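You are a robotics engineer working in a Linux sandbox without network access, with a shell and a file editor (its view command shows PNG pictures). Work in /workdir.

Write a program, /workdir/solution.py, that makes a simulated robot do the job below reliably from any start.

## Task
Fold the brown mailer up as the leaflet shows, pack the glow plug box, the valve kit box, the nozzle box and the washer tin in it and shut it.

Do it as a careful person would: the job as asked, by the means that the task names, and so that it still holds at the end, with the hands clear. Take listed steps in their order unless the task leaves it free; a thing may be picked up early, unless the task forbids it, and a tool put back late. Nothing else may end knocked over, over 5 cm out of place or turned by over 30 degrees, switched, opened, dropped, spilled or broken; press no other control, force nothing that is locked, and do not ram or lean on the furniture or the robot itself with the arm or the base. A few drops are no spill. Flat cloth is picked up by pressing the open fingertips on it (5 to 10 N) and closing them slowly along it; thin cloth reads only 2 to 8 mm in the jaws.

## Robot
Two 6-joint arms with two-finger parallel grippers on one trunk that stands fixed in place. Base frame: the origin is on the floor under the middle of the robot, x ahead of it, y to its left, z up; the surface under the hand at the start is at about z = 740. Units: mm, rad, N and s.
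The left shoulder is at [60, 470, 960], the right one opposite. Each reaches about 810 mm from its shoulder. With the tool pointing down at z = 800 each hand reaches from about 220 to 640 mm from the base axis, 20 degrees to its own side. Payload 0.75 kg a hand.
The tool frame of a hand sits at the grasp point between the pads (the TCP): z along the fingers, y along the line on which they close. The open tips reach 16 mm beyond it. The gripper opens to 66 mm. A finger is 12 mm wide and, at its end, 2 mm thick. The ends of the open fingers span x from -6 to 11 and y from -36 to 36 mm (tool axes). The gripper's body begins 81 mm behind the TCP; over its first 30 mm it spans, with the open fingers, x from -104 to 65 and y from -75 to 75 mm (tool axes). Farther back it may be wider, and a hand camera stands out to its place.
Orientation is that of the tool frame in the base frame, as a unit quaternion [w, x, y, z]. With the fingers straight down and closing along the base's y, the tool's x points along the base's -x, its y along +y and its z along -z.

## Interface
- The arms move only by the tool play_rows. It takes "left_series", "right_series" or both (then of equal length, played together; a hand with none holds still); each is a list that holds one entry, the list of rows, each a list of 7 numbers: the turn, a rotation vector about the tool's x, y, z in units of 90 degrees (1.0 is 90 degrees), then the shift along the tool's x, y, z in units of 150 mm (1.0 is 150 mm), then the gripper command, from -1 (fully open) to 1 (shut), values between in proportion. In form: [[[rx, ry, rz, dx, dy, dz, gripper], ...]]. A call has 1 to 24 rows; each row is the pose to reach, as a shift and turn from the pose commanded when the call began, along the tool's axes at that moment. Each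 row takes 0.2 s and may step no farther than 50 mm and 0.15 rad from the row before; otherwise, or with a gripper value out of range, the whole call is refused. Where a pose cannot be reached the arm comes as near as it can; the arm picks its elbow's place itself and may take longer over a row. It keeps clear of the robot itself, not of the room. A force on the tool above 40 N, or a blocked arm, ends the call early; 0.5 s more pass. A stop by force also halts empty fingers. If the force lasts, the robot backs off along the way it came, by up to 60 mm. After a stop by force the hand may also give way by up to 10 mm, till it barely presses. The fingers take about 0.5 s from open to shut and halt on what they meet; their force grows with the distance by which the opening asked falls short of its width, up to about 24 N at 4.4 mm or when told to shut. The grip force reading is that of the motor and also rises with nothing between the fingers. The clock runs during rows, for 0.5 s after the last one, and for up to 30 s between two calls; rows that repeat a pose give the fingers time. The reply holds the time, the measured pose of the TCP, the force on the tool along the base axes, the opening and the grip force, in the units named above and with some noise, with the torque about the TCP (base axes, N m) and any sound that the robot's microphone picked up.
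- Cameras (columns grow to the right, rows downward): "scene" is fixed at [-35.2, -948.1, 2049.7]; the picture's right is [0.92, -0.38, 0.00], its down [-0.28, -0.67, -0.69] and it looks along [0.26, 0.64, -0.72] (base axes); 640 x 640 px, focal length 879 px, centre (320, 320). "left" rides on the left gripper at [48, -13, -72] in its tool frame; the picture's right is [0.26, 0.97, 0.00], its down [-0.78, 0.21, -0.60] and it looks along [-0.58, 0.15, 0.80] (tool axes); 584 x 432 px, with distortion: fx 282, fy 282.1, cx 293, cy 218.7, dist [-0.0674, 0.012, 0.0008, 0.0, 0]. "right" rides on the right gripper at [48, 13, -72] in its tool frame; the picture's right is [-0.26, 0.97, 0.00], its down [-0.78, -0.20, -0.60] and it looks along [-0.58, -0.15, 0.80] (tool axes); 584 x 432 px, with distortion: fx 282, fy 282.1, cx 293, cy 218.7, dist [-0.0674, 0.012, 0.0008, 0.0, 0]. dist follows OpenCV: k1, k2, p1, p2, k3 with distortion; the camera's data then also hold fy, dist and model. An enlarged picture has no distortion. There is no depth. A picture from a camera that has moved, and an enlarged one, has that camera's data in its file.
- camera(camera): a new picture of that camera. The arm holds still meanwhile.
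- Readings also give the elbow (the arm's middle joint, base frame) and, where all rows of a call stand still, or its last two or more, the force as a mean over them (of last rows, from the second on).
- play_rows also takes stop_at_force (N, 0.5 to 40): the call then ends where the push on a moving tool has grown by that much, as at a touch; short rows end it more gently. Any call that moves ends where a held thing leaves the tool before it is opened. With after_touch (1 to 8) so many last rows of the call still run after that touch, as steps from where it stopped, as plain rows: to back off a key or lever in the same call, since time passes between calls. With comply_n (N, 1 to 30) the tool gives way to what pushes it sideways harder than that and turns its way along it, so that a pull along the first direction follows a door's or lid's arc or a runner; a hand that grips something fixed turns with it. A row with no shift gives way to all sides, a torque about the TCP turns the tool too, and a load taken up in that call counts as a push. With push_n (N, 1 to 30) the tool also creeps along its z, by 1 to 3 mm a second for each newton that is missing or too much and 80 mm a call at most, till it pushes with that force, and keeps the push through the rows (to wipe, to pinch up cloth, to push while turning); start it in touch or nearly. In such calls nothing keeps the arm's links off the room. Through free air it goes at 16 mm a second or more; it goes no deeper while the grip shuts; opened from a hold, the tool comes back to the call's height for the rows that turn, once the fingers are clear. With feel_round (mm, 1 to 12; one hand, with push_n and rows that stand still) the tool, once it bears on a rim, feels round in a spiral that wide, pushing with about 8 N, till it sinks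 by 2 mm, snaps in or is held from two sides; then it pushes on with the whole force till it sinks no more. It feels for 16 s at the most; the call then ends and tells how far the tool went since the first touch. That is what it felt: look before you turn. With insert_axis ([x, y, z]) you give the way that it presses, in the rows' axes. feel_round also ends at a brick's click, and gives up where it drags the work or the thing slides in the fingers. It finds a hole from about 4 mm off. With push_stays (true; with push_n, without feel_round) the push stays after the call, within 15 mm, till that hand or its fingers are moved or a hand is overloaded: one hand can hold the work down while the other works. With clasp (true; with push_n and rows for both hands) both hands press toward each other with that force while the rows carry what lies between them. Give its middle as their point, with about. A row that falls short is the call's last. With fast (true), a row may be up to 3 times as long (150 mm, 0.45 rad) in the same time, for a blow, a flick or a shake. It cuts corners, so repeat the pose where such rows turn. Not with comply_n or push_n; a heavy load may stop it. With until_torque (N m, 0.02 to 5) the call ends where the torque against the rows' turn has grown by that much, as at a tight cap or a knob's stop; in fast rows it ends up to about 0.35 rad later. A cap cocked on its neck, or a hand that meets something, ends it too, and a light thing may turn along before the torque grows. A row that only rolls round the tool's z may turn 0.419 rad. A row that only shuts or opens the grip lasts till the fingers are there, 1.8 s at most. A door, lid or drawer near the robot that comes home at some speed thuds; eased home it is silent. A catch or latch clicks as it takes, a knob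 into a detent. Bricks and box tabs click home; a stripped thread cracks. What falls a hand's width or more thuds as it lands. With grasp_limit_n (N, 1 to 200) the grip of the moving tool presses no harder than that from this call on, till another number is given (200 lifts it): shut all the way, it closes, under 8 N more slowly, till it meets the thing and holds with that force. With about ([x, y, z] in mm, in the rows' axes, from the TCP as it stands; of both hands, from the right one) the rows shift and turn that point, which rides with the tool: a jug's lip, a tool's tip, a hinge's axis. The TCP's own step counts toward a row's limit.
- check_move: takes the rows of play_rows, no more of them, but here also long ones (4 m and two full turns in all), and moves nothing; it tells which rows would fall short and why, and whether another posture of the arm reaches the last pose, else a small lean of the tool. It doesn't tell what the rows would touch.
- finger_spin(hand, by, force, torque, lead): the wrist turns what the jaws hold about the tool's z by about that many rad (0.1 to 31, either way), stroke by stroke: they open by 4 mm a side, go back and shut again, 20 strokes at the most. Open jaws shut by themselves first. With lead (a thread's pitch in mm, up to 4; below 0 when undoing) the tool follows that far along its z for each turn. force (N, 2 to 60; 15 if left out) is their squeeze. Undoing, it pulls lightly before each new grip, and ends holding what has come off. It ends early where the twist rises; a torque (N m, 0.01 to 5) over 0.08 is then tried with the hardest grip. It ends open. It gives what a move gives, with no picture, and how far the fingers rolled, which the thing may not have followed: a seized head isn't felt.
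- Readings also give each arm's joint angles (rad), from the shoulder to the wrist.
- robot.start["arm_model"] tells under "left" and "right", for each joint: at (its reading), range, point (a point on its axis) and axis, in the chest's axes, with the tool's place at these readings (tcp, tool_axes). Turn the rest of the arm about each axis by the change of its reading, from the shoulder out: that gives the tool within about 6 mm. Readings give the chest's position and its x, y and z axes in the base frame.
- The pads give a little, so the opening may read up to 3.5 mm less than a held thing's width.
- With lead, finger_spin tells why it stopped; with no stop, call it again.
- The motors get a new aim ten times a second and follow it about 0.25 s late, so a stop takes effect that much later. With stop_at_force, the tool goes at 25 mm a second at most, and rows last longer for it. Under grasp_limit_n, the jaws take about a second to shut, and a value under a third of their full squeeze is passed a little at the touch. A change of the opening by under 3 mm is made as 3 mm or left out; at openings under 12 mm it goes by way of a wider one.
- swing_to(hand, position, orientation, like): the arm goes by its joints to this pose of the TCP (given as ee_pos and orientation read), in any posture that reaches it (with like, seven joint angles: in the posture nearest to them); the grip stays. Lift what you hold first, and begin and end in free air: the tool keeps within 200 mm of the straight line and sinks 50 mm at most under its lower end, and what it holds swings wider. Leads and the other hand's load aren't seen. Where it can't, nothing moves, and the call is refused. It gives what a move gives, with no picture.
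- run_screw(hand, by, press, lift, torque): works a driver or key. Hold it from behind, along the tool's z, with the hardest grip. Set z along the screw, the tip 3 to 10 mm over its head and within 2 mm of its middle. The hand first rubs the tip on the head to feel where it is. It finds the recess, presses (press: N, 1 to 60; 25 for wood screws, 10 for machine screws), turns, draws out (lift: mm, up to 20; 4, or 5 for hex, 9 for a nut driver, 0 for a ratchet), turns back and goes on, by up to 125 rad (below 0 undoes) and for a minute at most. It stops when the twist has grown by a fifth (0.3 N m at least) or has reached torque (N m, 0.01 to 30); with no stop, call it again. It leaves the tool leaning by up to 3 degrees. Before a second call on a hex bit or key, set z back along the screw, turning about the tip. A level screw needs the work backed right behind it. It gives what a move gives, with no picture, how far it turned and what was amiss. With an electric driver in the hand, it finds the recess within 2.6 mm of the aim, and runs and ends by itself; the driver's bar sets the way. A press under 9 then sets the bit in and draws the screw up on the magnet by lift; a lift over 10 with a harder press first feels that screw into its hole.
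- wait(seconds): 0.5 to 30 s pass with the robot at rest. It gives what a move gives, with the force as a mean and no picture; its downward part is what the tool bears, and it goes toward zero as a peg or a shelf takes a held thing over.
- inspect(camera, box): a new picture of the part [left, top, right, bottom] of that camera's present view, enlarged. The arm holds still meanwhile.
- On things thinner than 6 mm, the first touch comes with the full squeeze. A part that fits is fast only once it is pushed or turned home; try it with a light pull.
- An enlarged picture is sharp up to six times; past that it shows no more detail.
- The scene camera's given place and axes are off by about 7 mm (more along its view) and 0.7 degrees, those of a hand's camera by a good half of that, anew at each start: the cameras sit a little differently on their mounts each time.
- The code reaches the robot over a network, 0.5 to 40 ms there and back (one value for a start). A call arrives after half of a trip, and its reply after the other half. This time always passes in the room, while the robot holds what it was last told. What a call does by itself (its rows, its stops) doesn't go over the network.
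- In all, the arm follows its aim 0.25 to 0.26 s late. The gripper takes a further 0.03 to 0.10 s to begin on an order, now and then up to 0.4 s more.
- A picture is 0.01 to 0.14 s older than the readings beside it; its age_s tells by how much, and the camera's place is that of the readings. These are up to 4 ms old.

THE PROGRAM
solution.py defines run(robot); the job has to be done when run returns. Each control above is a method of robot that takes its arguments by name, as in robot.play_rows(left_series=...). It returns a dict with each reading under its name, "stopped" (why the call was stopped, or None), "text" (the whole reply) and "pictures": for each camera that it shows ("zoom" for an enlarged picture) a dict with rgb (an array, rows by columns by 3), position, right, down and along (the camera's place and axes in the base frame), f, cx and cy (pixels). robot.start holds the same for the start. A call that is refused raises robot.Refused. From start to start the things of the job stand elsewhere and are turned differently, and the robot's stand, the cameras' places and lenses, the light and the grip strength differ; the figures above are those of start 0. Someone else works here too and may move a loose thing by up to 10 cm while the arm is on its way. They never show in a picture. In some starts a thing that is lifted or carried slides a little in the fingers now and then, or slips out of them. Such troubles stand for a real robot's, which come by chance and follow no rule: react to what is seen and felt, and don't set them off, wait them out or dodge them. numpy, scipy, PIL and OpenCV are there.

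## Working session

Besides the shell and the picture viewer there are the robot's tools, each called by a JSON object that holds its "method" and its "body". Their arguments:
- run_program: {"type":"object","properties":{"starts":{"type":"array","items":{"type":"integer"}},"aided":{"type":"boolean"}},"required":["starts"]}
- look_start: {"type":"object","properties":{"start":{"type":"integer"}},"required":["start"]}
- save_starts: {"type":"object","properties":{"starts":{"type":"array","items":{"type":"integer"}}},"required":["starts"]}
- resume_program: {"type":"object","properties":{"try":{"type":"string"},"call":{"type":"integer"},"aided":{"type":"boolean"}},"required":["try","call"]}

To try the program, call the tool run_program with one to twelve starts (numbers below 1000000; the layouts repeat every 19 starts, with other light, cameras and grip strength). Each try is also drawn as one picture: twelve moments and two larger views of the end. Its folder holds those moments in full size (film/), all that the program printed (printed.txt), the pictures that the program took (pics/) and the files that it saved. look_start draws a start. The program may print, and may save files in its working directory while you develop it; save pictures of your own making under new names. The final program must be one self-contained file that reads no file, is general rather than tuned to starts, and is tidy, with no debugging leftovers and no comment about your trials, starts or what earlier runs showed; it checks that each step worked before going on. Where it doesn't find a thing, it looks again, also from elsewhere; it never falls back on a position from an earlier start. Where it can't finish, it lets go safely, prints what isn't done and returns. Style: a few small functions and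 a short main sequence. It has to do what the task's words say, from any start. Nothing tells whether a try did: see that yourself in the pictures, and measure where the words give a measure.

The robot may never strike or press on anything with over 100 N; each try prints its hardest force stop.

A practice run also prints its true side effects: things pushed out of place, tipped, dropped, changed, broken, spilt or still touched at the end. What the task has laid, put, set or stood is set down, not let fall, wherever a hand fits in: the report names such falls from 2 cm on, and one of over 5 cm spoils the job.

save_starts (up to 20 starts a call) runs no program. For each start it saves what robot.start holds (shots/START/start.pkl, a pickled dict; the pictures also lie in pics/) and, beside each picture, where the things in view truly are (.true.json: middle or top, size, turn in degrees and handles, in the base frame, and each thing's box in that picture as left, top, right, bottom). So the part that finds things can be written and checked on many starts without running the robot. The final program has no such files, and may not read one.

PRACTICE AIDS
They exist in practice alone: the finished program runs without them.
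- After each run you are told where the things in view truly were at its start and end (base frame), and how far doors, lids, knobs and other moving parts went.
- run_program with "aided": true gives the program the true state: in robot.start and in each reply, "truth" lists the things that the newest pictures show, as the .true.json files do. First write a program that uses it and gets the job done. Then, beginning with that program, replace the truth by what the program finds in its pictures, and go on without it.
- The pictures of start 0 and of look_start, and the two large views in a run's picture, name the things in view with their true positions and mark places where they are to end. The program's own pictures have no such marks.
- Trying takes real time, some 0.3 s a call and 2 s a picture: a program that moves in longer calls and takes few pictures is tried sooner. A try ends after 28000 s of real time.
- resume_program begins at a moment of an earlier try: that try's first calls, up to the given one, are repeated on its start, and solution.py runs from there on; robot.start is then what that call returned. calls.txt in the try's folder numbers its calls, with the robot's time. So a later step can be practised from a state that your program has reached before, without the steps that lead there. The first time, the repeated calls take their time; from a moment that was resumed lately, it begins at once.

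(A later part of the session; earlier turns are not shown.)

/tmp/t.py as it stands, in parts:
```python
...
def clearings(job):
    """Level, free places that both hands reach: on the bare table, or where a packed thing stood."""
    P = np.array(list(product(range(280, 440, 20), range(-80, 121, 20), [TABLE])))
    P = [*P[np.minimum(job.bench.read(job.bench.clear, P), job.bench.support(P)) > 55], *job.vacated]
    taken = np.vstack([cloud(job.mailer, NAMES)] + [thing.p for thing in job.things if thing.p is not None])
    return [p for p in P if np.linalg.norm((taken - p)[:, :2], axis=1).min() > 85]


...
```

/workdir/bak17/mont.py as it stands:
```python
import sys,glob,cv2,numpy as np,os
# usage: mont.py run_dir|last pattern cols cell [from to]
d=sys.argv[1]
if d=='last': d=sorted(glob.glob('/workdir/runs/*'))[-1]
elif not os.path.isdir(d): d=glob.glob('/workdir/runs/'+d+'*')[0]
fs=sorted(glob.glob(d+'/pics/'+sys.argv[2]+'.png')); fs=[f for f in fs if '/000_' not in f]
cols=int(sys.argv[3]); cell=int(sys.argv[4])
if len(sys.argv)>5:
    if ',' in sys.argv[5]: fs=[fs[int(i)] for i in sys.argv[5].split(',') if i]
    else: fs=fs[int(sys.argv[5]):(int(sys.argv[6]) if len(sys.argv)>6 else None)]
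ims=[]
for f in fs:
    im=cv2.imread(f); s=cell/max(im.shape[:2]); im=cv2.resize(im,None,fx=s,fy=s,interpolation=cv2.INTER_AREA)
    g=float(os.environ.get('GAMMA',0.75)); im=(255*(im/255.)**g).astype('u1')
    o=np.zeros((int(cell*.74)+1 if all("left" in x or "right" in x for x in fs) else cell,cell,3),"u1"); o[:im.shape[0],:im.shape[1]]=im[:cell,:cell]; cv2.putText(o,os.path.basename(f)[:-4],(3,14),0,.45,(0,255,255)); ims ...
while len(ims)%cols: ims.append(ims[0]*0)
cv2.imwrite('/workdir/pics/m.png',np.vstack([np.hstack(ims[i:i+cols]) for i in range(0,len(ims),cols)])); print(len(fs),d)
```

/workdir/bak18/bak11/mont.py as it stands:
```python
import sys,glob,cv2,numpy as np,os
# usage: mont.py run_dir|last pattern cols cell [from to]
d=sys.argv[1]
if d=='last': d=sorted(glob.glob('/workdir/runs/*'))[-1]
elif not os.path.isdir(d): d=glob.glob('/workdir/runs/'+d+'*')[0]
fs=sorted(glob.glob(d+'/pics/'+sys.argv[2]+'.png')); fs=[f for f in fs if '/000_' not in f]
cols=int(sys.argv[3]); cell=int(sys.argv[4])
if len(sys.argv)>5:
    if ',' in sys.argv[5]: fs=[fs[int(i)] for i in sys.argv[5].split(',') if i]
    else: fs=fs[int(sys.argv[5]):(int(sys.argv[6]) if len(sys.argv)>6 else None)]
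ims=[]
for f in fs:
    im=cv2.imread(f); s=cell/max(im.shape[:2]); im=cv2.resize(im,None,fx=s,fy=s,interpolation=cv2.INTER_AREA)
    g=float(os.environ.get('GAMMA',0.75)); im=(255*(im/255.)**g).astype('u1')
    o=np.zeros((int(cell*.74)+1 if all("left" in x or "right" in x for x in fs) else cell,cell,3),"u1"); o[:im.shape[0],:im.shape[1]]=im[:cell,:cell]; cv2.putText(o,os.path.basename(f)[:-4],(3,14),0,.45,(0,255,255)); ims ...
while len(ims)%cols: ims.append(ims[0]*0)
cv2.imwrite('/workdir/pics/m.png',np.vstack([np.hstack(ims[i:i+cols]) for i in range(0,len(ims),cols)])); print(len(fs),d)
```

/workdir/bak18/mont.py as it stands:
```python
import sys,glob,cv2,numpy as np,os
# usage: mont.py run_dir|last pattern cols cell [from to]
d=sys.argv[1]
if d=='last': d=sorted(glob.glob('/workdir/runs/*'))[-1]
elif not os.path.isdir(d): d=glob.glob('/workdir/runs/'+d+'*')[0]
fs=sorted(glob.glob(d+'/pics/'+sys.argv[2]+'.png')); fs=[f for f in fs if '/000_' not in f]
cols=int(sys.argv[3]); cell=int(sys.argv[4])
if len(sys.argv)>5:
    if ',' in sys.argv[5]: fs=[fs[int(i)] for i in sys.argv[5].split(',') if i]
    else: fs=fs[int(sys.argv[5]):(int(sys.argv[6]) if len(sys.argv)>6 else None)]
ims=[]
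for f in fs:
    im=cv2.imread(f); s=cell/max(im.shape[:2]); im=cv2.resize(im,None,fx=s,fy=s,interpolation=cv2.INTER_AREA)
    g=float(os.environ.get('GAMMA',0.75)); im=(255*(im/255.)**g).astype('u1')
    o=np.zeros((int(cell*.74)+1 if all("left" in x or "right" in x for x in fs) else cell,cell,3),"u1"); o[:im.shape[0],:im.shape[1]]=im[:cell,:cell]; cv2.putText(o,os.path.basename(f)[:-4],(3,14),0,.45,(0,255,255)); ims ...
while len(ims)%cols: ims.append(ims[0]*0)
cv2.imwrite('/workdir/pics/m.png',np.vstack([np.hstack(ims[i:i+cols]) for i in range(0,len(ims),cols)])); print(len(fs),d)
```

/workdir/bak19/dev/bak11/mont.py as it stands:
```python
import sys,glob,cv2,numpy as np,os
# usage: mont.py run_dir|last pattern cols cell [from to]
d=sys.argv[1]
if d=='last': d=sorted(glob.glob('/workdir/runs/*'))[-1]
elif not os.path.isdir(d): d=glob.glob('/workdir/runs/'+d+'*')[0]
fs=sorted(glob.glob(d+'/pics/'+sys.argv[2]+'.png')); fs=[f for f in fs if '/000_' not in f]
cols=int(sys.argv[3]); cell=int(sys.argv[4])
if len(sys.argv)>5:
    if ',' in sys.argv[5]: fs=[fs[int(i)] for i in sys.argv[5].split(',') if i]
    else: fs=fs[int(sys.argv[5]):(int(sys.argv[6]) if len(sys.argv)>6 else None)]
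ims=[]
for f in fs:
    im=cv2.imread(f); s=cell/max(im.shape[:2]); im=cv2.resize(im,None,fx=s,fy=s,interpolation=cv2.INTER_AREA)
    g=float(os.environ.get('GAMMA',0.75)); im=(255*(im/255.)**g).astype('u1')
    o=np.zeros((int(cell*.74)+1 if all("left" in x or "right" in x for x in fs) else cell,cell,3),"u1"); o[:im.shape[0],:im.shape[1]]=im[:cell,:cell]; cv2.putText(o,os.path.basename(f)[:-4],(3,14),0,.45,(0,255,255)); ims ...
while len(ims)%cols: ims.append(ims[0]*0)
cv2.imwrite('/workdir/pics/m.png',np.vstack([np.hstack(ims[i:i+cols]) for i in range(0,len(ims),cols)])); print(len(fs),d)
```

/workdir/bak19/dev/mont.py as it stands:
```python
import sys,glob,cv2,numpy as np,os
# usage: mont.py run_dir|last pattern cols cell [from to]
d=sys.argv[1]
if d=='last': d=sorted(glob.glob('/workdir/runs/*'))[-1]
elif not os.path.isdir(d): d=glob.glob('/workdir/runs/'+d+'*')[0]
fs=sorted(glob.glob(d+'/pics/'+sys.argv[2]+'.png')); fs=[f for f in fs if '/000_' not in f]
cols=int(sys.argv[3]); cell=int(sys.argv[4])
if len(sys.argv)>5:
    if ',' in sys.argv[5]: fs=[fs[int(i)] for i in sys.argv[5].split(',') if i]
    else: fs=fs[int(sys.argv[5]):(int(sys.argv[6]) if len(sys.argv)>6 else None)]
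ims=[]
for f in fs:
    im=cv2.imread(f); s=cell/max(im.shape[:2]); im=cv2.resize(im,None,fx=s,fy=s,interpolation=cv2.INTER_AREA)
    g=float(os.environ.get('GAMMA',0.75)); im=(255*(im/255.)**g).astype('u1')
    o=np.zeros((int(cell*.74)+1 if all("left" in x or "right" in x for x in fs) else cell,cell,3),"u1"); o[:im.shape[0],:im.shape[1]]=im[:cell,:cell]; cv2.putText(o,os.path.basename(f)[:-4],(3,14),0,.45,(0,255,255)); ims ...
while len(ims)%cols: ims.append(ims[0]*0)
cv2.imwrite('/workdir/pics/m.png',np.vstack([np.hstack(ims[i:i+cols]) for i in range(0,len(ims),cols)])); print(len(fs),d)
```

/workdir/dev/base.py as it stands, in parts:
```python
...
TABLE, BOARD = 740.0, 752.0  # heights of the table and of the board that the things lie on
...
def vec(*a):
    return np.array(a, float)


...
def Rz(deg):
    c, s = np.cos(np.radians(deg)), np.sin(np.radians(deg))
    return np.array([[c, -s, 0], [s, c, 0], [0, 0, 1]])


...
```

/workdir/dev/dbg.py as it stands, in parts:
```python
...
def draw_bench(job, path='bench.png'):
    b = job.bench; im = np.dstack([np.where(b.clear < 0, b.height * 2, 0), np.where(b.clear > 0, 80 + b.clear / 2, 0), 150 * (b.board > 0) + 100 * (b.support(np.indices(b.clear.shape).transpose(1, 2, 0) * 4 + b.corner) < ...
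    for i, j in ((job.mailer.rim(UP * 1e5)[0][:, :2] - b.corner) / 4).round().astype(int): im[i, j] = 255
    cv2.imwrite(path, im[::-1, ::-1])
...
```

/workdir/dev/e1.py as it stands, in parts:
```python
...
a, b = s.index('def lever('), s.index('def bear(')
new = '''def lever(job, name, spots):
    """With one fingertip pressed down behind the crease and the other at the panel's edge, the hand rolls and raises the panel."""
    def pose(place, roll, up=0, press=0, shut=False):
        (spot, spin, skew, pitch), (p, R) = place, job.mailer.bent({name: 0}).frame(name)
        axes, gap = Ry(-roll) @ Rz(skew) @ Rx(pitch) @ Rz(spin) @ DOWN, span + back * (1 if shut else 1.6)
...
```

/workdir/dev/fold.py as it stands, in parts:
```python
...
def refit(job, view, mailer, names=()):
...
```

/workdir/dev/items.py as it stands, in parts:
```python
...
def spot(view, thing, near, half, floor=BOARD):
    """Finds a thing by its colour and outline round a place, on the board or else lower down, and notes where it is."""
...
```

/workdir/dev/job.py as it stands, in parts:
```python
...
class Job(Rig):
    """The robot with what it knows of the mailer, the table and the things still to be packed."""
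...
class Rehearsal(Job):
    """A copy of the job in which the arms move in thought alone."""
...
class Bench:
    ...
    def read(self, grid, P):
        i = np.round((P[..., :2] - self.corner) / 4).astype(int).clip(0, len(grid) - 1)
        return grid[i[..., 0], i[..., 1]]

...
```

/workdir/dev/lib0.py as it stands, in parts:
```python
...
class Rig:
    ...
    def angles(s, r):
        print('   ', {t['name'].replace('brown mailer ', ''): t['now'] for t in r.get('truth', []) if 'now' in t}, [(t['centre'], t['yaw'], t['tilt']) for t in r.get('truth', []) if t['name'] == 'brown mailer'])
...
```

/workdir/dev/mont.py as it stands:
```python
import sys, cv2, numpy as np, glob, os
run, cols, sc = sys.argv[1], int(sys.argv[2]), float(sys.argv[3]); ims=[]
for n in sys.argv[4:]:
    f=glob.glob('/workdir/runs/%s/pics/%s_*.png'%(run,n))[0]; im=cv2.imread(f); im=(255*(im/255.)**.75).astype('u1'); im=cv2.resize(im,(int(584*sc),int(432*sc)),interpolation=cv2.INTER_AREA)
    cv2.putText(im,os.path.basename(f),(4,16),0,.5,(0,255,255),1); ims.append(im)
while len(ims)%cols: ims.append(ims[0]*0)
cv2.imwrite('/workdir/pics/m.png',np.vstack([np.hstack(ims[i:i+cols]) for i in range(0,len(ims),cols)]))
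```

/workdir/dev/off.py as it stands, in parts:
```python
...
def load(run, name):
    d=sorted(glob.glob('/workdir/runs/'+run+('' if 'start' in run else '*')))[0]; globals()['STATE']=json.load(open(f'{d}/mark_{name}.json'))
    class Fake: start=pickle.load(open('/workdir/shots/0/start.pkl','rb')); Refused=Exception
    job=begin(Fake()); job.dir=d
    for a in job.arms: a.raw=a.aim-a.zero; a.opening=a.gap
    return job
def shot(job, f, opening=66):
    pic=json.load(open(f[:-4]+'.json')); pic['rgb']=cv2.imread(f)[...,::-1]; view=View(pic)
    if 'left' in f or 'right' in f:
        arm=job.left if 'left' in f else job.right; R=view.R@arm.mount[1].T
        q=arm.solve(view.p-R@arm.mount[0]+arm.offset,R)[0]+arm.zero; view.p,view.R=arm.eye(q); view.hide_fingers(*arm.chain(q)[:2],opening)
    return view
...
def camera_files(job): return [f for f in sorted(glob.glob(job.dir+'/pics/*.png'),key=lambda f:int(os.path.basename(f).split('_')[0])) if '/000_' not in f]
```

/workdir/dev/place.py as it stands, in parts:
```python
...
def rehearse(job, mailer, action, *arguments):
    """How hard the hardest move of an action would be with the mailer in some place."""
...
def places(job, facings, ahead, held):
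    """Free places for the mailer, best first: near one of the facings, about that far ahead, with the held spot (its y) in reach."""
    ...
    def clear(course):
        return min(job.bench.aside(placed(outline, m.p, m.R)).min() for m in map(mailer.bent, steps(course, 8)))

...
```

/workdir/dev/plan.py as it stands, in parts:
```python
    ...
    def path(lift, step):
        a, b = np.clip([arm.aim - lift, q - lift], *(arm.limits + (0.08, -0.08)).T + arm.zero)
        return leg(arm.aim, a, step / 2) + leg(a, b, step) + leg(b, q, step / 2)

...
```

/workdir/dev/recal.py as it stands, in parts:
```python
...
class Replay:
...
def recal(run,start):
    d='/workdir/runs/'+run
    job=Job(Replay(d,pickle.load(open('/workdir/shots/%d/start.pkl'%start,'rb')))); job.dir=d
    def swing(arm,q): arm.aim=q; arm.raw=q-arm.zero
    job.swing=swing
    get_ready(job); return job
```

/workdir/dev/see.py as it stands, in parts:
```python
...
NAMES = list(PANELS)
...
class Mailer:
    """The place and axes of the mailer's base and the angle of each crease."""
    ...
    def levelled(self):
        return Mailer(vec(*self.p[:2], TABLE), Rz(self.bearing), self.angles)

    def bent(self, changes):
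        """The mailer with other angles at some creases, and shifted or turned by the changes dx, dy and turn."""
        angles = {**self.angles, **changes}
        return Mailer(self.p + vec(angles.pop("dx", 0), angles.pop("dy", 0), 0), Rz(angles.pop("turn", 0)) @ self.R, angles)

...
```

```bash
cd /workdir/dev; cat items.py pack.py; cat recal.py
```

```text
class Thing:
    """A thing to pack: its size and hue, where it enters the box and ends (x, y), its turn there and the hand's roll."""

    def __init__(self, name, size, hue, entry, end, turned, roll):
        self.name, self.size, self.hue, self.round = name, vec(*size), hue, size[0] == size[1]
        self.entry, self.end, self.turned, self.roll, self.spins = entry, end, turned, roll, range(0, 360, 20 if self.round else 180)
        self.p, self.bearing, self.checked = None, 0.0, False

    def rim(self, bearing):
        """Points round its outline, from its middle."""
        ring = WAYS if self.round else vec((1, 1), (1, -1), (-1, 1), (-1, -1))
        return ring * self.size[:2] / 2 @ Rz(bearing)[:2, :2].T

    def corners(self):
        return self.p + np.vstack([np.insert(self.rim(self.bearing), 2, s * self.size[2] / 2, 1) for s in (1, -1)])


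WAYS = np.array([Rz(a)[:2, 0] for a in range(0, 360, 10)])
PITCHES = range(-48, 49, 12)
THINGS = (("glow plug box", (104, 22, 20), (195, 255), (12, 0), (12, 0), 90, -24),
          ("washer tin", (43, 43, 18), (-25, 16), (-22, -4), (4, -4), 0, 0),
          ("nozzle box", (58, 26, 20), (36, 72), (-13, -52), (-3, -49), 0, -10),
          ("valve kit box", (62, 36, 18), (85, 175), (-13, 48), (-4, 45), 0, 10))


def match(thing, hull, eye):
    """Lays a thing's silhouette on an outline in the plane of its top: the miss, its middle and its bearing."""
    rims = np.array([thing.rim(bearing) for bearing in range(0, 180, 180 if thing.round else 2)])
    middles, reach = np.tile(hull.mean(0), (len(rims), 1)), (hull @ WAYS.T).max(0)
    for _ in range(3):
        top = rims + middles[:, None]
        foot = eye[:2] + (top - eye[:2]) * eye[2] / (eye[2] + thing.size[2])
        miss = reach - (np.hstack([top, foot]) @ WAYS.T).max(1)
        middles = middles + 2 * miss @ WAYS / len(WAYS)
    miss = miss.std(1) + np.abs(miss.mean(1) + 1) / 3
    return miss.min(), *middles[miss.argmin()], 2.0 * miss.argmin()


def spot(view, thing, near, half, floor=BOARD):
    """Finds a thing by its colour and outline round a place, on the board or else lower down, and notes where it is."""
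    uv, found = view.chart(near, half, 1, floor + thing.size[2]), [(2.5,)]
    hue, colour, light = cv2.cvtColor(sample(view.rgb - 8, uv), cv2.COLOR_RGB2HSV).transpose(2, 0, 1)
    fitting = ((hue - thing.hue[0]) % 360 < np.ptp(thing.hue)) & (light > 25) & (sample(view.free, uv) > 0.5)
    glare = (colour < 0.13) & (light > 200)
    for least, more in product(np.arange(0.13, 0.75, 0.08), (False, glare)):
        mask = cv2.morphologyEx((fitting & (colour > least) | more).astype("u1"), cv2.MORPH_CLOSE, np.ones((7, 7)))
        for contour in cv2.findContours(mask, cv2.RETR_LIST, cv2.CHAIN_APPROX_SIMPLE)[0]:
            hull = cv2.convexHull(contour)
            if cv2.contourArea(contour, True) < 0 and 0.55 < cv2.contourArea(hull) / thing.size[:2].prod() < 2.8:
                found.append(match(thing, hull[:, 0, ::-1] + vec(*near[:2]) - half, view.p - (floor + thing.size[2]) * UP))
    _, *place = min(found); LAST[:] = sorted(round(float(f[0]), 1) for f in found)[:3]
    if place:
        thing.p, thing.bearing = vec(*place[:2], floor + thing.size[2] / 2), place[2]
        around = sample(view.red, view.project(thing.p + np.c_[WAYS * (thing.size[:2] / 2 + 14), WAYS[:, 0] * 0] @ Rz(thing.bearing).T))
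        if floor == BOARD and (around < 0).mean() > 0.6:
            return spot(view, thing, thing.p, 110, TABLE)
    return bool(place)


def hover(job, target, side):
    """Takes the camera that gets there best over a place, a little to one side, and gives its picture."""
    def best(arm):
        p = job.station(arm, target, HANDS, 260)
        q, room = arm.solve(p, HANDS)
        aside = np.linalg.norm((p + HANDS @ arm.mount[0] - target - side)[:, :2], axis=1)
        cost = strain(q, room) + aside / 50 + np.linalg.norm(q - arm.aim, axis=1) / 6
        cost += crowding(job, arm, p, HANDS, 66, job.mailer, (), 30, False)
        return cost.min(), arm, q[cost.argmin()]

    _, arm, q = min(map(best, job.arms), key=lambda found: found[0]); log('hover', arm.name, round(_, 1))
    park(job, job.other(arm))
    go(job, arm, q)
    return job.picture(arm)


def find(job, thing):
    """Looks for a thing where it was last seen, then on the board, in the box and all over the table, each time from another side."""
    board = vec(*np.argwhere(job.bench.board).mean(0) * 4 + job.bench.corner, BOARD) if job.bench.board.any() else job.mailer.p
    places = [board + vec(x, 0, 0) for x in (0, 90, -90)] + [job.mailer.p]
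    places += [vec(x, y, BOARD) for y in (-110, -280, 60) for x in (520, 360)]
    for place in [thing.p] * (thing.p is not None) + places:
        view = hover(job, place, Rz(next(job.sides)) @ vec(-80, 0, 0))
        seen = [other for other in job.things if spot(view, other, place, 250)]; log('find', *['%s %s %d' % (t.name[:4], t.p, t.bearing) for t in seen])
        if thing in seen:
            return
    raise Failed(f"the {thing.name} was not found")


def inside(job, thing):
    return (np.abs((thing.corners() - job.mailer.p) @ job.mailer.R)[:, :2] < (58, 86)).all()


def ease(job, arm, poses, gap, raised):
    """The cost of the easiest of some poses (own cost, position, axes, option) that are reached from straight above, and its option."""
    own, p, R = (np.array([pose[k] for pose in poses]) for k in range(3))
    cost = own + np.max([strain(*arm.solve(p + up * UP, R)) for up in (0, 85)], 0)
    cost += crowding(job, arm, p + raised * UP, R, gap, job.mailer, (), 2, False)
    return cost.min(), poses[cost.argmin()][3]


def clearings(job):
    """Level, free places that both hands reach: on the bare table, or where a packed thing stood."""
    P = np.array(list(product(range(280, 440, 20), range(-80, 121, 20), [TABLE])))
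    P = [*P[np.minimum(job.bench.read(job.bench.clear, P), job.bench.support(P)) > 55], *job.vacated]
    taken = np.vstack([cloud(job.mailer, NAMES)] + [thing.p for thing in job.things if thing.p is not None])
    return [p for p in P if np.linalg.norm((taken - p)[:, :2], axis=1).min() > 85]


def setting(job, thing, pitch, spin, place, up, at):
    """The hand's pose that holds a thing over a place or, without one, over a spot in the box."""
    A = job.mailer.R @ Rz(thing.turned) @ Rx(thing.roll) if place is None else np.eye(3)
    p, R = job.mailer.at(*at, 3) if place is None else place, A @ Rz(spin) @ Ry(pitch) @ DOWN
    return p + np.abs(A[2]) @ thing.size / 2 * UP + up * A[:, 2] + 3 * R[:, 2], R


def transfer(job, thing):
    """Sets a thing in the box or, where no hand reaches both, on a clearing between the hands. Tells whether it is in the box."""
    def pick(pitch, spin, roll, up=0):
        R = Rz(thing.bearing + spin) @ Rx(roll) @ Ry(pitch) @ DOWN
        return thing.p + (3 - abs(roll) / 5) * R[:, 2] + up * UP, R

    def put(pitch, spin, place, up=0, at=thing.entry):
        return setting(job, thing, pitch, spin, place, up, at)

    def detour(place):
        far = lambda p: np.linalg.norm((p - job.left.points[1])[:2])
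        return 0 if place is None else 3 + max(0, far(place) - 540) / 25 + 9 * (far(place) > far(thing.p) - 20)

    def plan(arm, pitch, places):
        grips = [(abs(r) / 15, *pick(pitch, s, r), (pitch, s, r)) for s in thing.spins for r in (0, -11, 11, -22, 22)]
        goals = [(detour(p), *put(pitch, s, p, 0, thing.end), (pitch, s, p))
                 for p in places for s in (thing.spins if p is None else range(0, 360, 20))]
        a, grip = ease(job, arm, grips, wide, 20)
        b, goal = ease(job, arm, goals, thing.size[1] + 5, 20 * (places[0] is not None))
        return a + b + abs(pitch) / 40, arm, grip, goal

    def holds():
        return abs(arm.opening - thing.size[1] + 1) < 6 or not job.real

    wide, others = min(66, thing.size[1] + 24), clearings(job)
    cost, arm, grip, goal = min((plan(arm, pitch, places) for arm in job.arms for pitch in PITCHES
                                 for places in ([None], others) if places), key=lambda found: found[0])
    log('transfer', thing.name, round(cost, 1), arm.name, grip, goal)
    if cost > 12:
        raise Failed(f"the {thing.name} is out of reach")
    job.costs.append((cost - detour(goal[2])) / 2)
    park(job, job.other(arm))
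    (p, R), before, bearing = pick(*grip), thing.p, thing.bearing
    go(job, arm, arm.solve(p + R @ vec(20, 0, -45) + 25 * UP, R)[0])
    if job.real and not (spot(job.picture(arm), thing, before, 110) or thing.checked):
        log('nospot', LAST); find(job, thing)
        thing.checked = np.linalg.norm(thing.p - before) < 8
        return False
    thing.checked = False
    thing.bearing = bearing + (thing.bearing - bearing + 90) % 180 - 90; log('close', LAST[:1], thing.p - before, thing.bearing - bearing)
    if np.linalg.norm(thing.p - before) > 25 or abs(thing.bearing - bearing) > 15:
        return False
    job.move(arm, (*pick(*grip, 30), wide), pick(*grip, 12), pick(*grip), step=20, rest=1)
    job.move(arm, (None, None, 0), rest=8, grasp_limit_n=9); show(job, 'grip', arm)
    p, R = pick(*grip)
    arm.taken_from = p, R, (thing.corners() - p) @ R
    job.move(arm, pick(*grip, 10), pick(*grip, 85))
    if holds():
        (arrive if goal[2] is None else go)(job, arm, arm.solve(*put(*goal, 80))[0], True)
    if holds():
        job.move(arm, *[put(*goal, up) for up in (70, 20, 8, 2)], put(*goal, 2, thing.end), put(*goal, -1, thing.end), step=15, rest=1); show(job, 'put', arm)
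        kept, arm.taken_from = holds(), ()
        job.move(arm, (None, None, thing.size[1] + 5), rest=2)
        job.move(arm, put(*goal, 25, thing.end), put(*goal, 85), step=15)
    if arm.taken_from or not kept:
        arm.taken_from = (); log('lost')
        return find(job, thing)
    job.vacated.append(thing.p - thing.size[2] / 2 * UP)
    thing.p, thing.bearing = put(*goal, 3, thing.end)[0], goal[1] * (not thing.round)
    return goal[2] is None


def put_back(job, arm):
    """Sets what the hand holds down where it was taken from."""
    (p, R, _), arm.taken_from = arm.taken_from, ()
    job.move(arm, (arm.pose[0] + 80 * UP, None, 0))
    go(job, arm, arm.solve(p + 80 * UP, R)[0], True)
    job.move(arm, (p + 10 * UP,), (p + UP,), step=15, rest=1)
    job.move(arm, (None, None, 66), rest=2)
    job.move(arm, (p + 80 * UP,))


def stow(job, thing):
    for _ in range(7):
        job.bench.level(thing.p)
        if inside(job, thing) or transfer(job, thing):
            return job.things.remove(thing)
    raise Failed(f"the {thing.name} could not be put in the box")


def find_things(job):
    stand_back(job)
    for thing in job.things:
        if thing.p is None and job.real:
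            find(job, thing)


def pack(job):
    for thing in job.things[:]:
        stow(job, thing)
    if not job.real:
        shut(job)
# rebuilds a job's calibration from a tidy run's pictures
exec(open('/workdir/dev/off.py').read())
def overlay(*a): pass
class Replay:
    n=0; Refused=Exception
    def __init__(s,d,start): s.start=start; s.fs=[f for f in sorted(glob.glob(d+'/pics/*.png'),key=lambda f:int(os.path.basename(f).split('_')[0])) if '/000_' not in f]; s.i=0
    def camera(s,camera):
        f=s.fs[s.i]; s.i+=1; assert camera in f,(camera,f)
        pic=json.load(open(f[:-4]+'.json')); pic['rgb']=cv2.imread(f)[...,::-1]; return {'pictures':{camera:pic}}
def recal(run,start):
    d='/workdir/runs/'+run
    job=Job(Replay(d,pickle.load(open('/workdir/shots/%d/start.pkl'%start,'rb')))); job.dir=d
    def swing(arm,q): arm.aim=q; arm.raw=q-arm.zero
    job.swing=swing
    get_ready(job); return job
```

```bash
cd /workdir/runs; python3 - <<'E'
import cv2,glob,numpy as np
T=[]
for s in range(157,169):
    im=cv2.imread(sorted(glob.glob(f'118_start{s}/film/*.png'))[-1]); cv2.putText(im,str(s),(8,28),0,0.9,(0,255,255),2); T.append(im)
cv2.imwrite('/workdir/pics/ends118.png',np.vstack([np.hstack(T[i:i+3]) for i in range(0,12,3)]))
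E
cd ../dev; python3 mont.py 118_start159 3 1 530 540 542 548 550 567
```

```text
(no output)
```

View /workdir/pics/ends118.png

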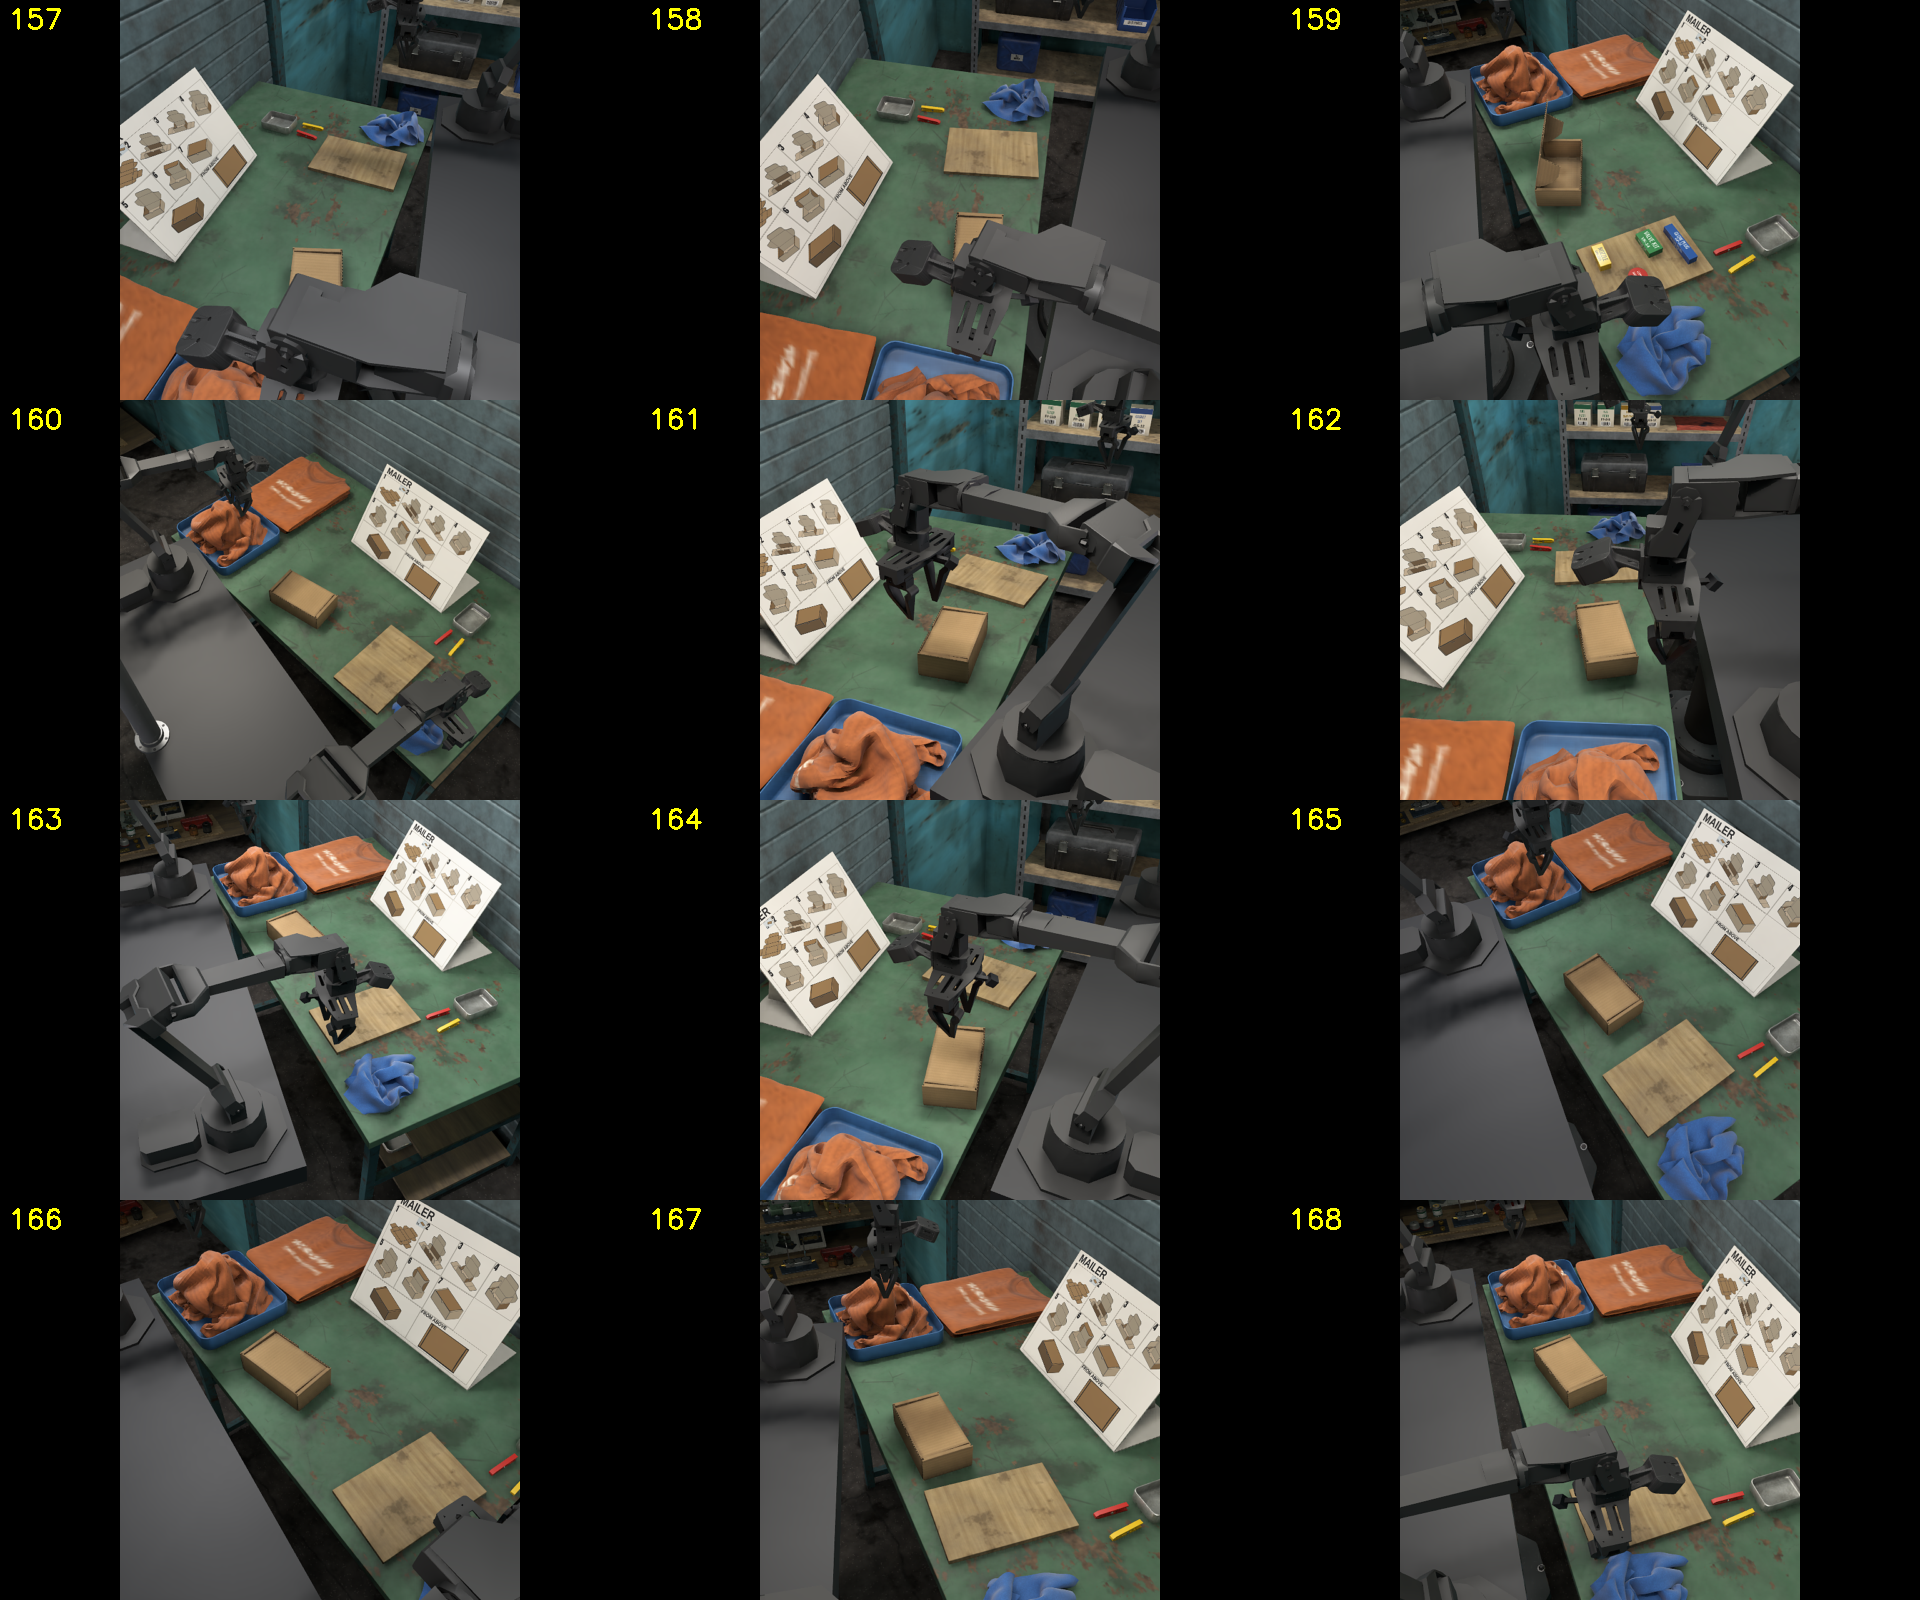

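View /workdir/pics/m.png

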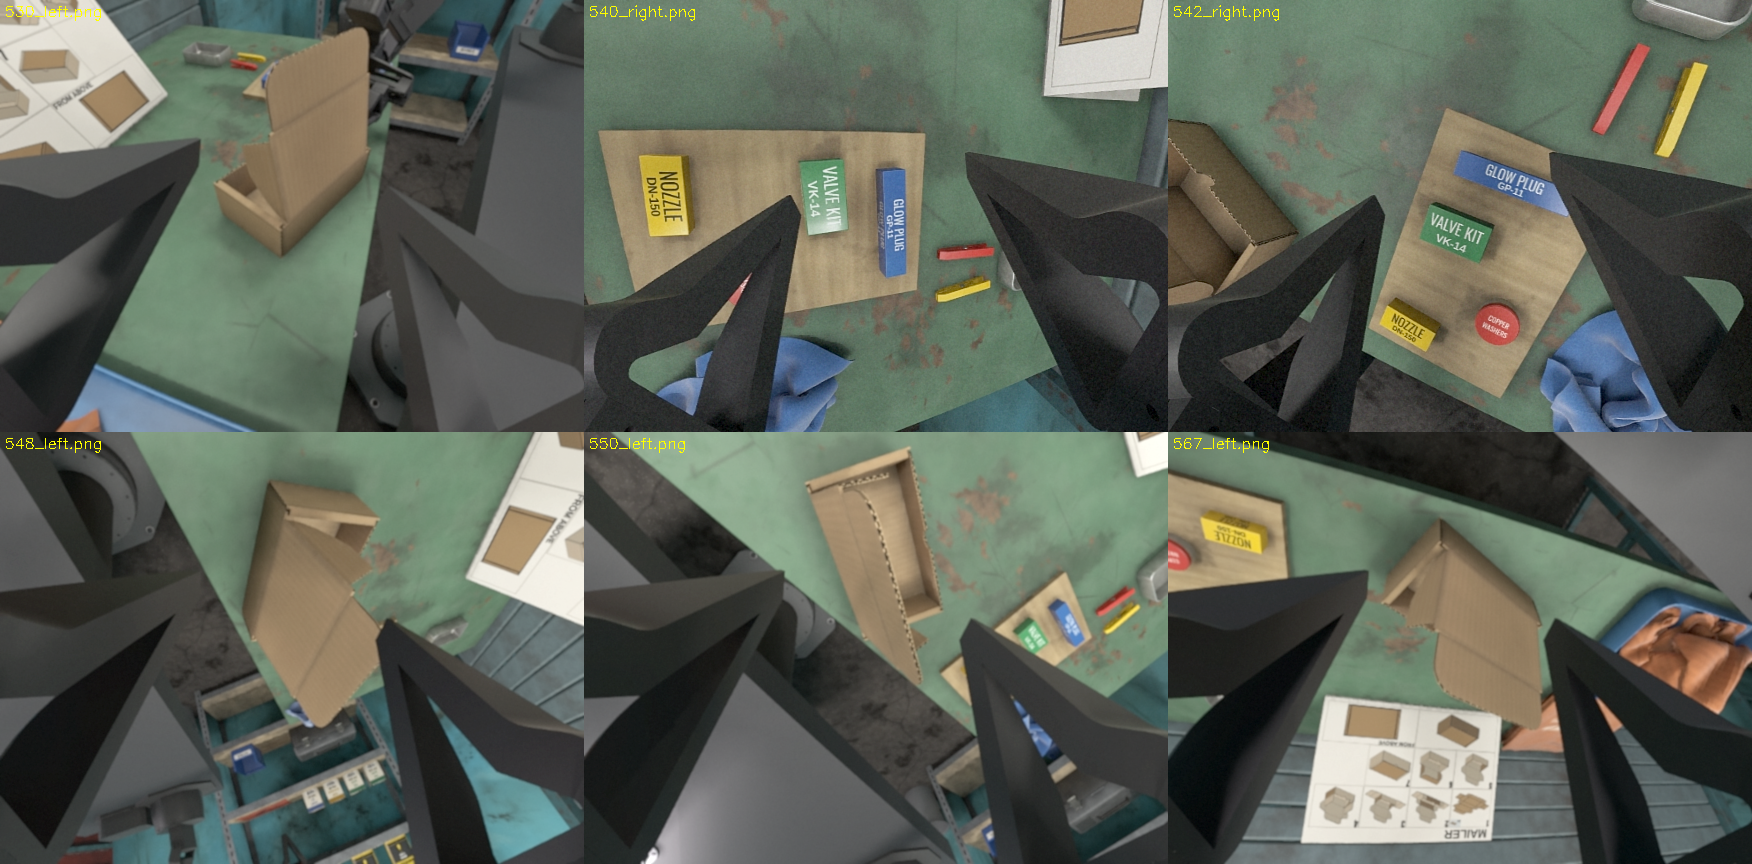

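{"method": "save_starts", "body": {"starts": [159]}}

```text
shots/159: start.pkl, pics/000_scene.true.json, pics/000_right.true.json, pics/000_left.true.json
```

```bash
cd /workdir/dev; cat > t159.py <<'E'
exec(open('recal.py').read())
QUIET.append(1)
def mark(*a): pass
job=recal('118_start159',159); job.robot.T={}
job.mailer=Mailer(vec(383,165,740),Rz(168),{n:90. for n in NAMES}|{'base':0.,'lid':0.,'flap':0.,'wingL':94.,'wingR':94.})
job.locked=[n for n in NAMES if n not in('base','lid','flap','wingL','wingR')]
F={int(os.path.basename(f).split('_')[0]):f for f in camera_files(job)}
for n in sorted(F):
    if n<495 or 'right' in F[n]: continue
    v=shot(job,F[n]); m,q=refit(job,v,job.mailer.bent({'lid':5}),['lid','wingL']); print(n,round(q,2),m.p,round(m.bearing),{k:(round(m.angles[k]),round(float(m.doubts[k]),1)) for k in ('lid','wingL','wingR')})
    if n==530: keep=m
job.mailer=keep.levelled().bent({'lid':0})
board=vec(*np.argwhere(job.bench.board).mean(0)*4+job.bench.corner,BOARD)
for n in (540,542):
    v=shot(job,F[n]); print(n,[(t.name,t.p,t.bearing) for t in job.things if spot(v,t,board,250)])
draw_bench(job,'/workdir/pics/b.png'); cv2.imwrite('/workdir/pics/b.png',cv2.resize(cv2.imread('/workdir/pics/b.png'),None,fx=3,fy=3,interpolation=0))
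del job.swing; r=job.robot; job.robot=None; job.sides=None; pickle.dump(vars(job),open('j159.pkl','wb')); job.robot=r
DEBUG.append('loud'); print(rehearse(job,job.mailer,pack),WHY,SCAN, len(clearings(job)))
E
timeout 500 python3 -u t159.py 2>&1 | cut -c1-250
```

```text
501 0.33 [386.5 164.9 739.7] 168 {'lid': (5, 4.0), 'wingL': (93, 5.6), 'wingR': (94, 6.0)}
511 0.41 [385.1 162.1 740. ] 168 {'lid': (7, 4.0), 'wingL': (94, 6.0), 'wingR': (94, 6.0)}
524 0.28 [387.1 168.5 737.9] 169 {'lid': (1, 4.0), 'wingL': (94, 6.0), 'wingR': (92, 2.2)}
530 0.62 [390.6 170.1 736.6] 170 {'lid': (11, 4.0), 'wingL': (93, 5.8), 'wingR': (97, 0.9)}
548 0.7 [381.1 162.5 742.9] 166 {'lid': (11, 4.0), 'wingL': (95, 5.8), 'wingR': (95, 0.7)}
550 0.4 [382.7 162.3 740.1] 167 {'lid': (7, 4.0), 'wingL': (94, 3.1), 'wingR': (94, 6.0)}
555 0.65 [382.5 161.5 741.4] 166 {'lid': (10, 0.6), 'wingL': (95, 5.9), 'wingR': (95, 0.7)}
557 0.47 [382.5 162.3 740.4] 167 {'lid': (11, 0.5), 'wingL': (94, 1.7), 'wingR': (94, 6.0)}
559 0.63 [382.3 162.  741. ] 167 {'lid': (13, 0.6), 'wingL': (95, 4.0), 'wingR': (94, 6.0)}
563 0.68 [382.6 161.3 740.9] 167 {'lid': (11, 0.6), 'wingL': (95, 6.0), 'wingR': (95, 0.7)}
565 0.5 [382.4 162.2 740. ] 167 {'lid': (11, 0.5), 'wingL': (94, 1.8), 'wingR': (94, 6.0)}
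567 0.58 [381.8 161.5 741.5] 167 {'lid': (12, 4.0), 'wingL': (92, 4.0), 'wingR': (94, 6.0)}
540 [('glow plug box', array([ 609.2, -122.8,  762. ]), np.float64(104.0)), ('nozzle box', array([ 424.5, -118.6,  762. ]), np.float64(96.0)), ('valve kit box', array([ 540.9, -104.9,  761. ]), np.float64(104.0))]
542 [('washer tin', array([ 485.5, -189.3,  761. ]), np.float64(0.0)), ('nozzle box', array([ 424.7, -120.8,  762. ]), np.float64(96.0)), ('valve kit box', array([ 539.4, -104.8,  761. ]), np.float64(104.0))]
transfer glow plug box 99.3 left (0, 0, 0) (0, 180, None)
inf [Failed('the glow plug box is out of reach'), 1] [] 0
```

View /workdir/pics/b.png

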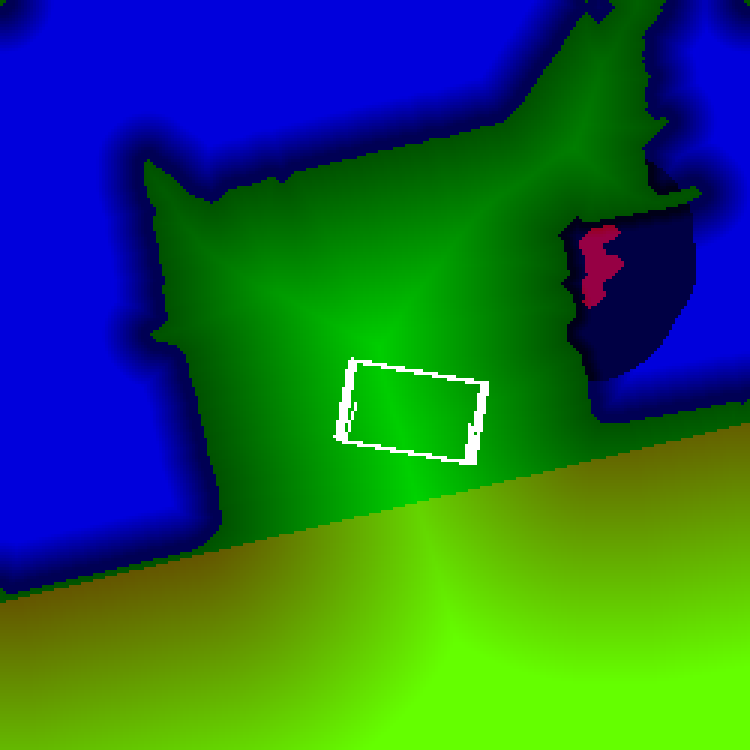

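```bash
cd /workdir/dev; cat > t159b.py <<'E'
exec(open('recal.py').read())
def mark(*a): pass
def get():
    job=Job.__new__(Job); vars(job).update(pickle.load(open('j159.pkl','rb'))); job.robot=Replay(job.dir,pickle.load(open('/workdir/shots/159/start.pkl','rb'))); job.robot.T={}; job.sides=count(0,140); return job
if __name__=='__main__':
  job=get(); lid=float(sys.argv[1]); job.mailer.angles['lid']=lid; L=[]
  def log(*a):
    if a[0]=='transfer': L.append('%s %.1f %s %s'%(a[1][:4],a[2],a[3][0],'in' if a[5][2] is None else a[5][2][:2]))
  for k,t in zip(range(14),places(job,(15,195),380,0)):
    L.clear(); c=rehearse(job,t,pack); print(t.p[:2],round(t.bearing)%360,round(c,1),len(clearings(Rehearsal(job,t))),WHY if np.isinf(c) else '',L)
E
(timeout 200 python3 -u t159b.py 0 > o0.txt 2>&1 &) ; timeout 200 python3 -u t159b.py 11.5 > o1.txt 2>&1; sleep 8; cut -c1-260 o0.txt; echo; cut -c1-260 o1.txt; grep -h "transfer\|^here" ../runs/111_start140/log.txt | tail -18 | cut -c1-160
```

```text
[384. 180.] 15 1.4 2  ['glow 7.5 r [400.   0.]', 'glow 0.9 l in', 'wash 5.3 r [400.   0.]', 'wash 1.0 l in', 'nozz 5.3 r [400.   0.]', 'nozz 2.1 l in', 'valv 6.1 r [400.   0.]', 'valv 1.9 l in']
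[384. 180.] 195 1.4 2  ['glow 7.3 r [400.   0.]', 'glow 0.8 l in', 'wash 5.3 r [400.   0.]', 'wash 1.1 l in', 'nozz 5.3 r [400.   0.]', 'nozz 1.8 l in', 'valv 6.1 r [400.   0.]', 'valv 1.8 l in']
[372. 144.] 15 inf 0 [Failed('the glow plug box is out of reach'), 1] ['glow 22.3 r in']
[372. 216.] 15 1.3 8  ['glow 5.7 r [360.  20.]', 'glow 0.6 l in', 'wash 3.7 r [360.3  20.5]', 'wash 1.2 l in', 'nozz 3.7 r [360.4  21.2]', 'nozz 1.4 l in', 'valv 4.5 r [360.5  21.8]', 'valv 1.0 l in']
[372. 144.] 195 inf 0 [Failed('the glow plug box is out of reach'), 1] ['glow 99.2 l in']
[372. 216.] 195 1.3 8  ['glow 5.7 r [360.  20.]', 'glow 0.4 l in', 'wash 3.7 r [360.3  20.5]', 'wash 0.8 l in', 'nozz 3.7 r [360.4  21.2]', 'nozz 1.0 l in', 'valv 4.5 r [360.5  21.8]', 'valv 1.0 l in']
[384. 108.] 15 inf 0 [Failed('the washer tin is out of reach'), 2] ['glow 4.2 r in', 'wash 17.4 r in']
[384. 252.] 15 1.3 15  ['glow 5.7 r [360.  20.]', 'glow 0.7 l in', 'wash 3.7 r [360.3  20.5]', 'wash 1.2 l in', 'nozz 3.7 r [360.4  21.2]', 'nozz 0.9 l in', 'valv 4.5 r [360.5  21.8]', 'valv 0.5 l in']
[384. 108.] 195 inf 0 [Failed('the glow plug box is out of reach'), 1] ['glow 99.3 l in']
[384. 252.] 195 1.3 15  ['glow 5.7 r [360.  20.]', 'glow 0.4 l in', 'wash 3.7 r [360.3  20.5]', 'wash 0.8 l in', 'nozz 3.7 r [360.4  21.2]', 'nozz 1.0 l in', 'valv 4.5 r [360.5  21.8]', 'valv 1.0 l in']
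[408. 150.] 15 inf 0 [Failed('the glow plug box is out of reach'), 1] ['glow 99.1 l in']

[384. 180.] 15 inf 2 [Failed('the glow plug box is out of reach'), 2] ['glow 7.5 r [400.   0.]', 'glow 12.3 l in']
[384. 180.] 195 inf 2 [Failed('the glow plug box is out of reach'), 2] ['glow 7.5 r [400.   0.]', 'glow 12.2 l in']
[372. 144.] 15 inf 0 [Failed('the glow plug box is out of reach'), 1] ['glow 35.5 r in']
[372. 216.] 15 inf 8 [Failed('the glow plug box is out of reach'), 2] ['glow 5.8 r [360.  20.]', 'glow 12.1 l in']
[372. 144.] 195 inf 0 [Failed('the glow plug box is out of reach'), 1] ['glow 110.6 l in']
[372. 216.] 195 inf 8 [Failed('the nozzle box is out of reach'), 6] ['glow 5.8 r [360.  20.]', 'glow 11.9 l in', 'wash 3.7 r [360.  20.]', 'wash 1.0 l in', 'nozz 3.7 r [360.1  20.6]', 'nozz 16.4 l in']
[384. 108.] 15 inf 0 [Failed('the glow plug box is out of reach'), 1] ['glow 16.8 r in']
[384. 252.] 15 inf 15 [Failed('the glow plug box is out of reach'), 2] ['glow 5.7 r [360.  20.]', 'glow 12.2 l in']
[384. 108.] 195 inf 0 [Failed('the glow plug box is out of reach'), 1] ['glow 110.8 l in']
[384. 252.] 195 inf 15 [Failed('the nozzle box is out of reach'), 6] ['glow 5.7 r [360.  20.]', 'glow 11.8 l in', 'wash 3.7 r [360.3  20.5]', 'wash 0.8 l in', 'nozz 3.7 r [360.4  21.2]', 'nozz 16.3 l in']
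[408. 150.] 15 inf 0 [Failed('the glow plug box is out of reach'), 1] ['glow 110.5 l in']
[408. 210.] 15 inf 7 [Failed('the glow plug box is out of reach'), 2] ['glow 5.7 r [360.  20.]', 'glow 12.0 l in']
[408. 150.] 195 inf 0 [Failed('the glow plug box is out of reach'), 1] ['glow 110.7 l in']
[408. 210.] 195 inf 7 [Failed('the nozzle box is out of reach'), 6] ['glow 5.7 r [360.  20.]', 'glow 11.9 l in', 'wash 3.7 r [360.3  20.5]', 'wash 1.0 l in', 'nozz 3.7 r [360.4  21.2]', 'nozz 16.4 l in']
transfer valve kit box 2.5 left (12, 180, 22) (12, 180, None)
transfer valve kit box 10.4 left (-24, 180, 0) (-24, 0, None)
here [380.9 174.  740. ] -173 2.636525339972192 [3.1 1.2 0.  0.5] [Failed('the left hand has no way to get there'), 9]
here [384.5 176.9 740. ] 19 1.0936158453160507 [1.6 0.  0.2 0.2] [Failed('the valve kit box is out of reach'), 1]
transfer valve kit box 3.2 left (12, 0, -22) (12, 180, None)
transfer valve kit box 2.5 left (12, 0, -22) (12, 180, None)
transfer valve kit box 15.2 left (12, 0, -22) (12, 180, None)
here [382.  176.9 740. ] 18 inf [] [Failed('the valve kit box is out of reach'), 1]
here [385.  205.2 740. ] -163 4.042632636019083 [4.5 1.  0.  0.3] [Failed('the valve kit box is out of reach'), 1]
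transfer valve kit box 1.4 left (12, 0, 0) (12, 180, None)
transfer valve kit box 1.4 left (12, 0, 0) (12, 180, None)
here [377.2 216.1 740. ] -162 inf [] [Failed('the right hand has no way to get there'), 1]
here [381.5 163.6 740. ] -7 0.626311255005291 [1.1 0.7] [Failed('the right hand has no way to get there'), 1]
here [384.7 167.6 740. ] -7 inf [] [Failed('the right hand has no way to get there'), 1]
here [384.2 170.8 740. ] 173 0.018109756394807386 [0.2 0.5] [Failed('the right hand has no way to get there'), 1]
here [385.8 168.2 740. ] 172 inf [] [Failed('the left hand has no way to get there'), 1]
here [396.8 185.3 740. ] -157 0.3609909465906229 [0.9 0.  0.3] [Failed('the left hand has no way to get there'), 1]
here [376.2 174.7 740. ] -158 0.7717902943232144 [1.3 0.2] [Failed('the left hand has no way to get there'), 1]
```

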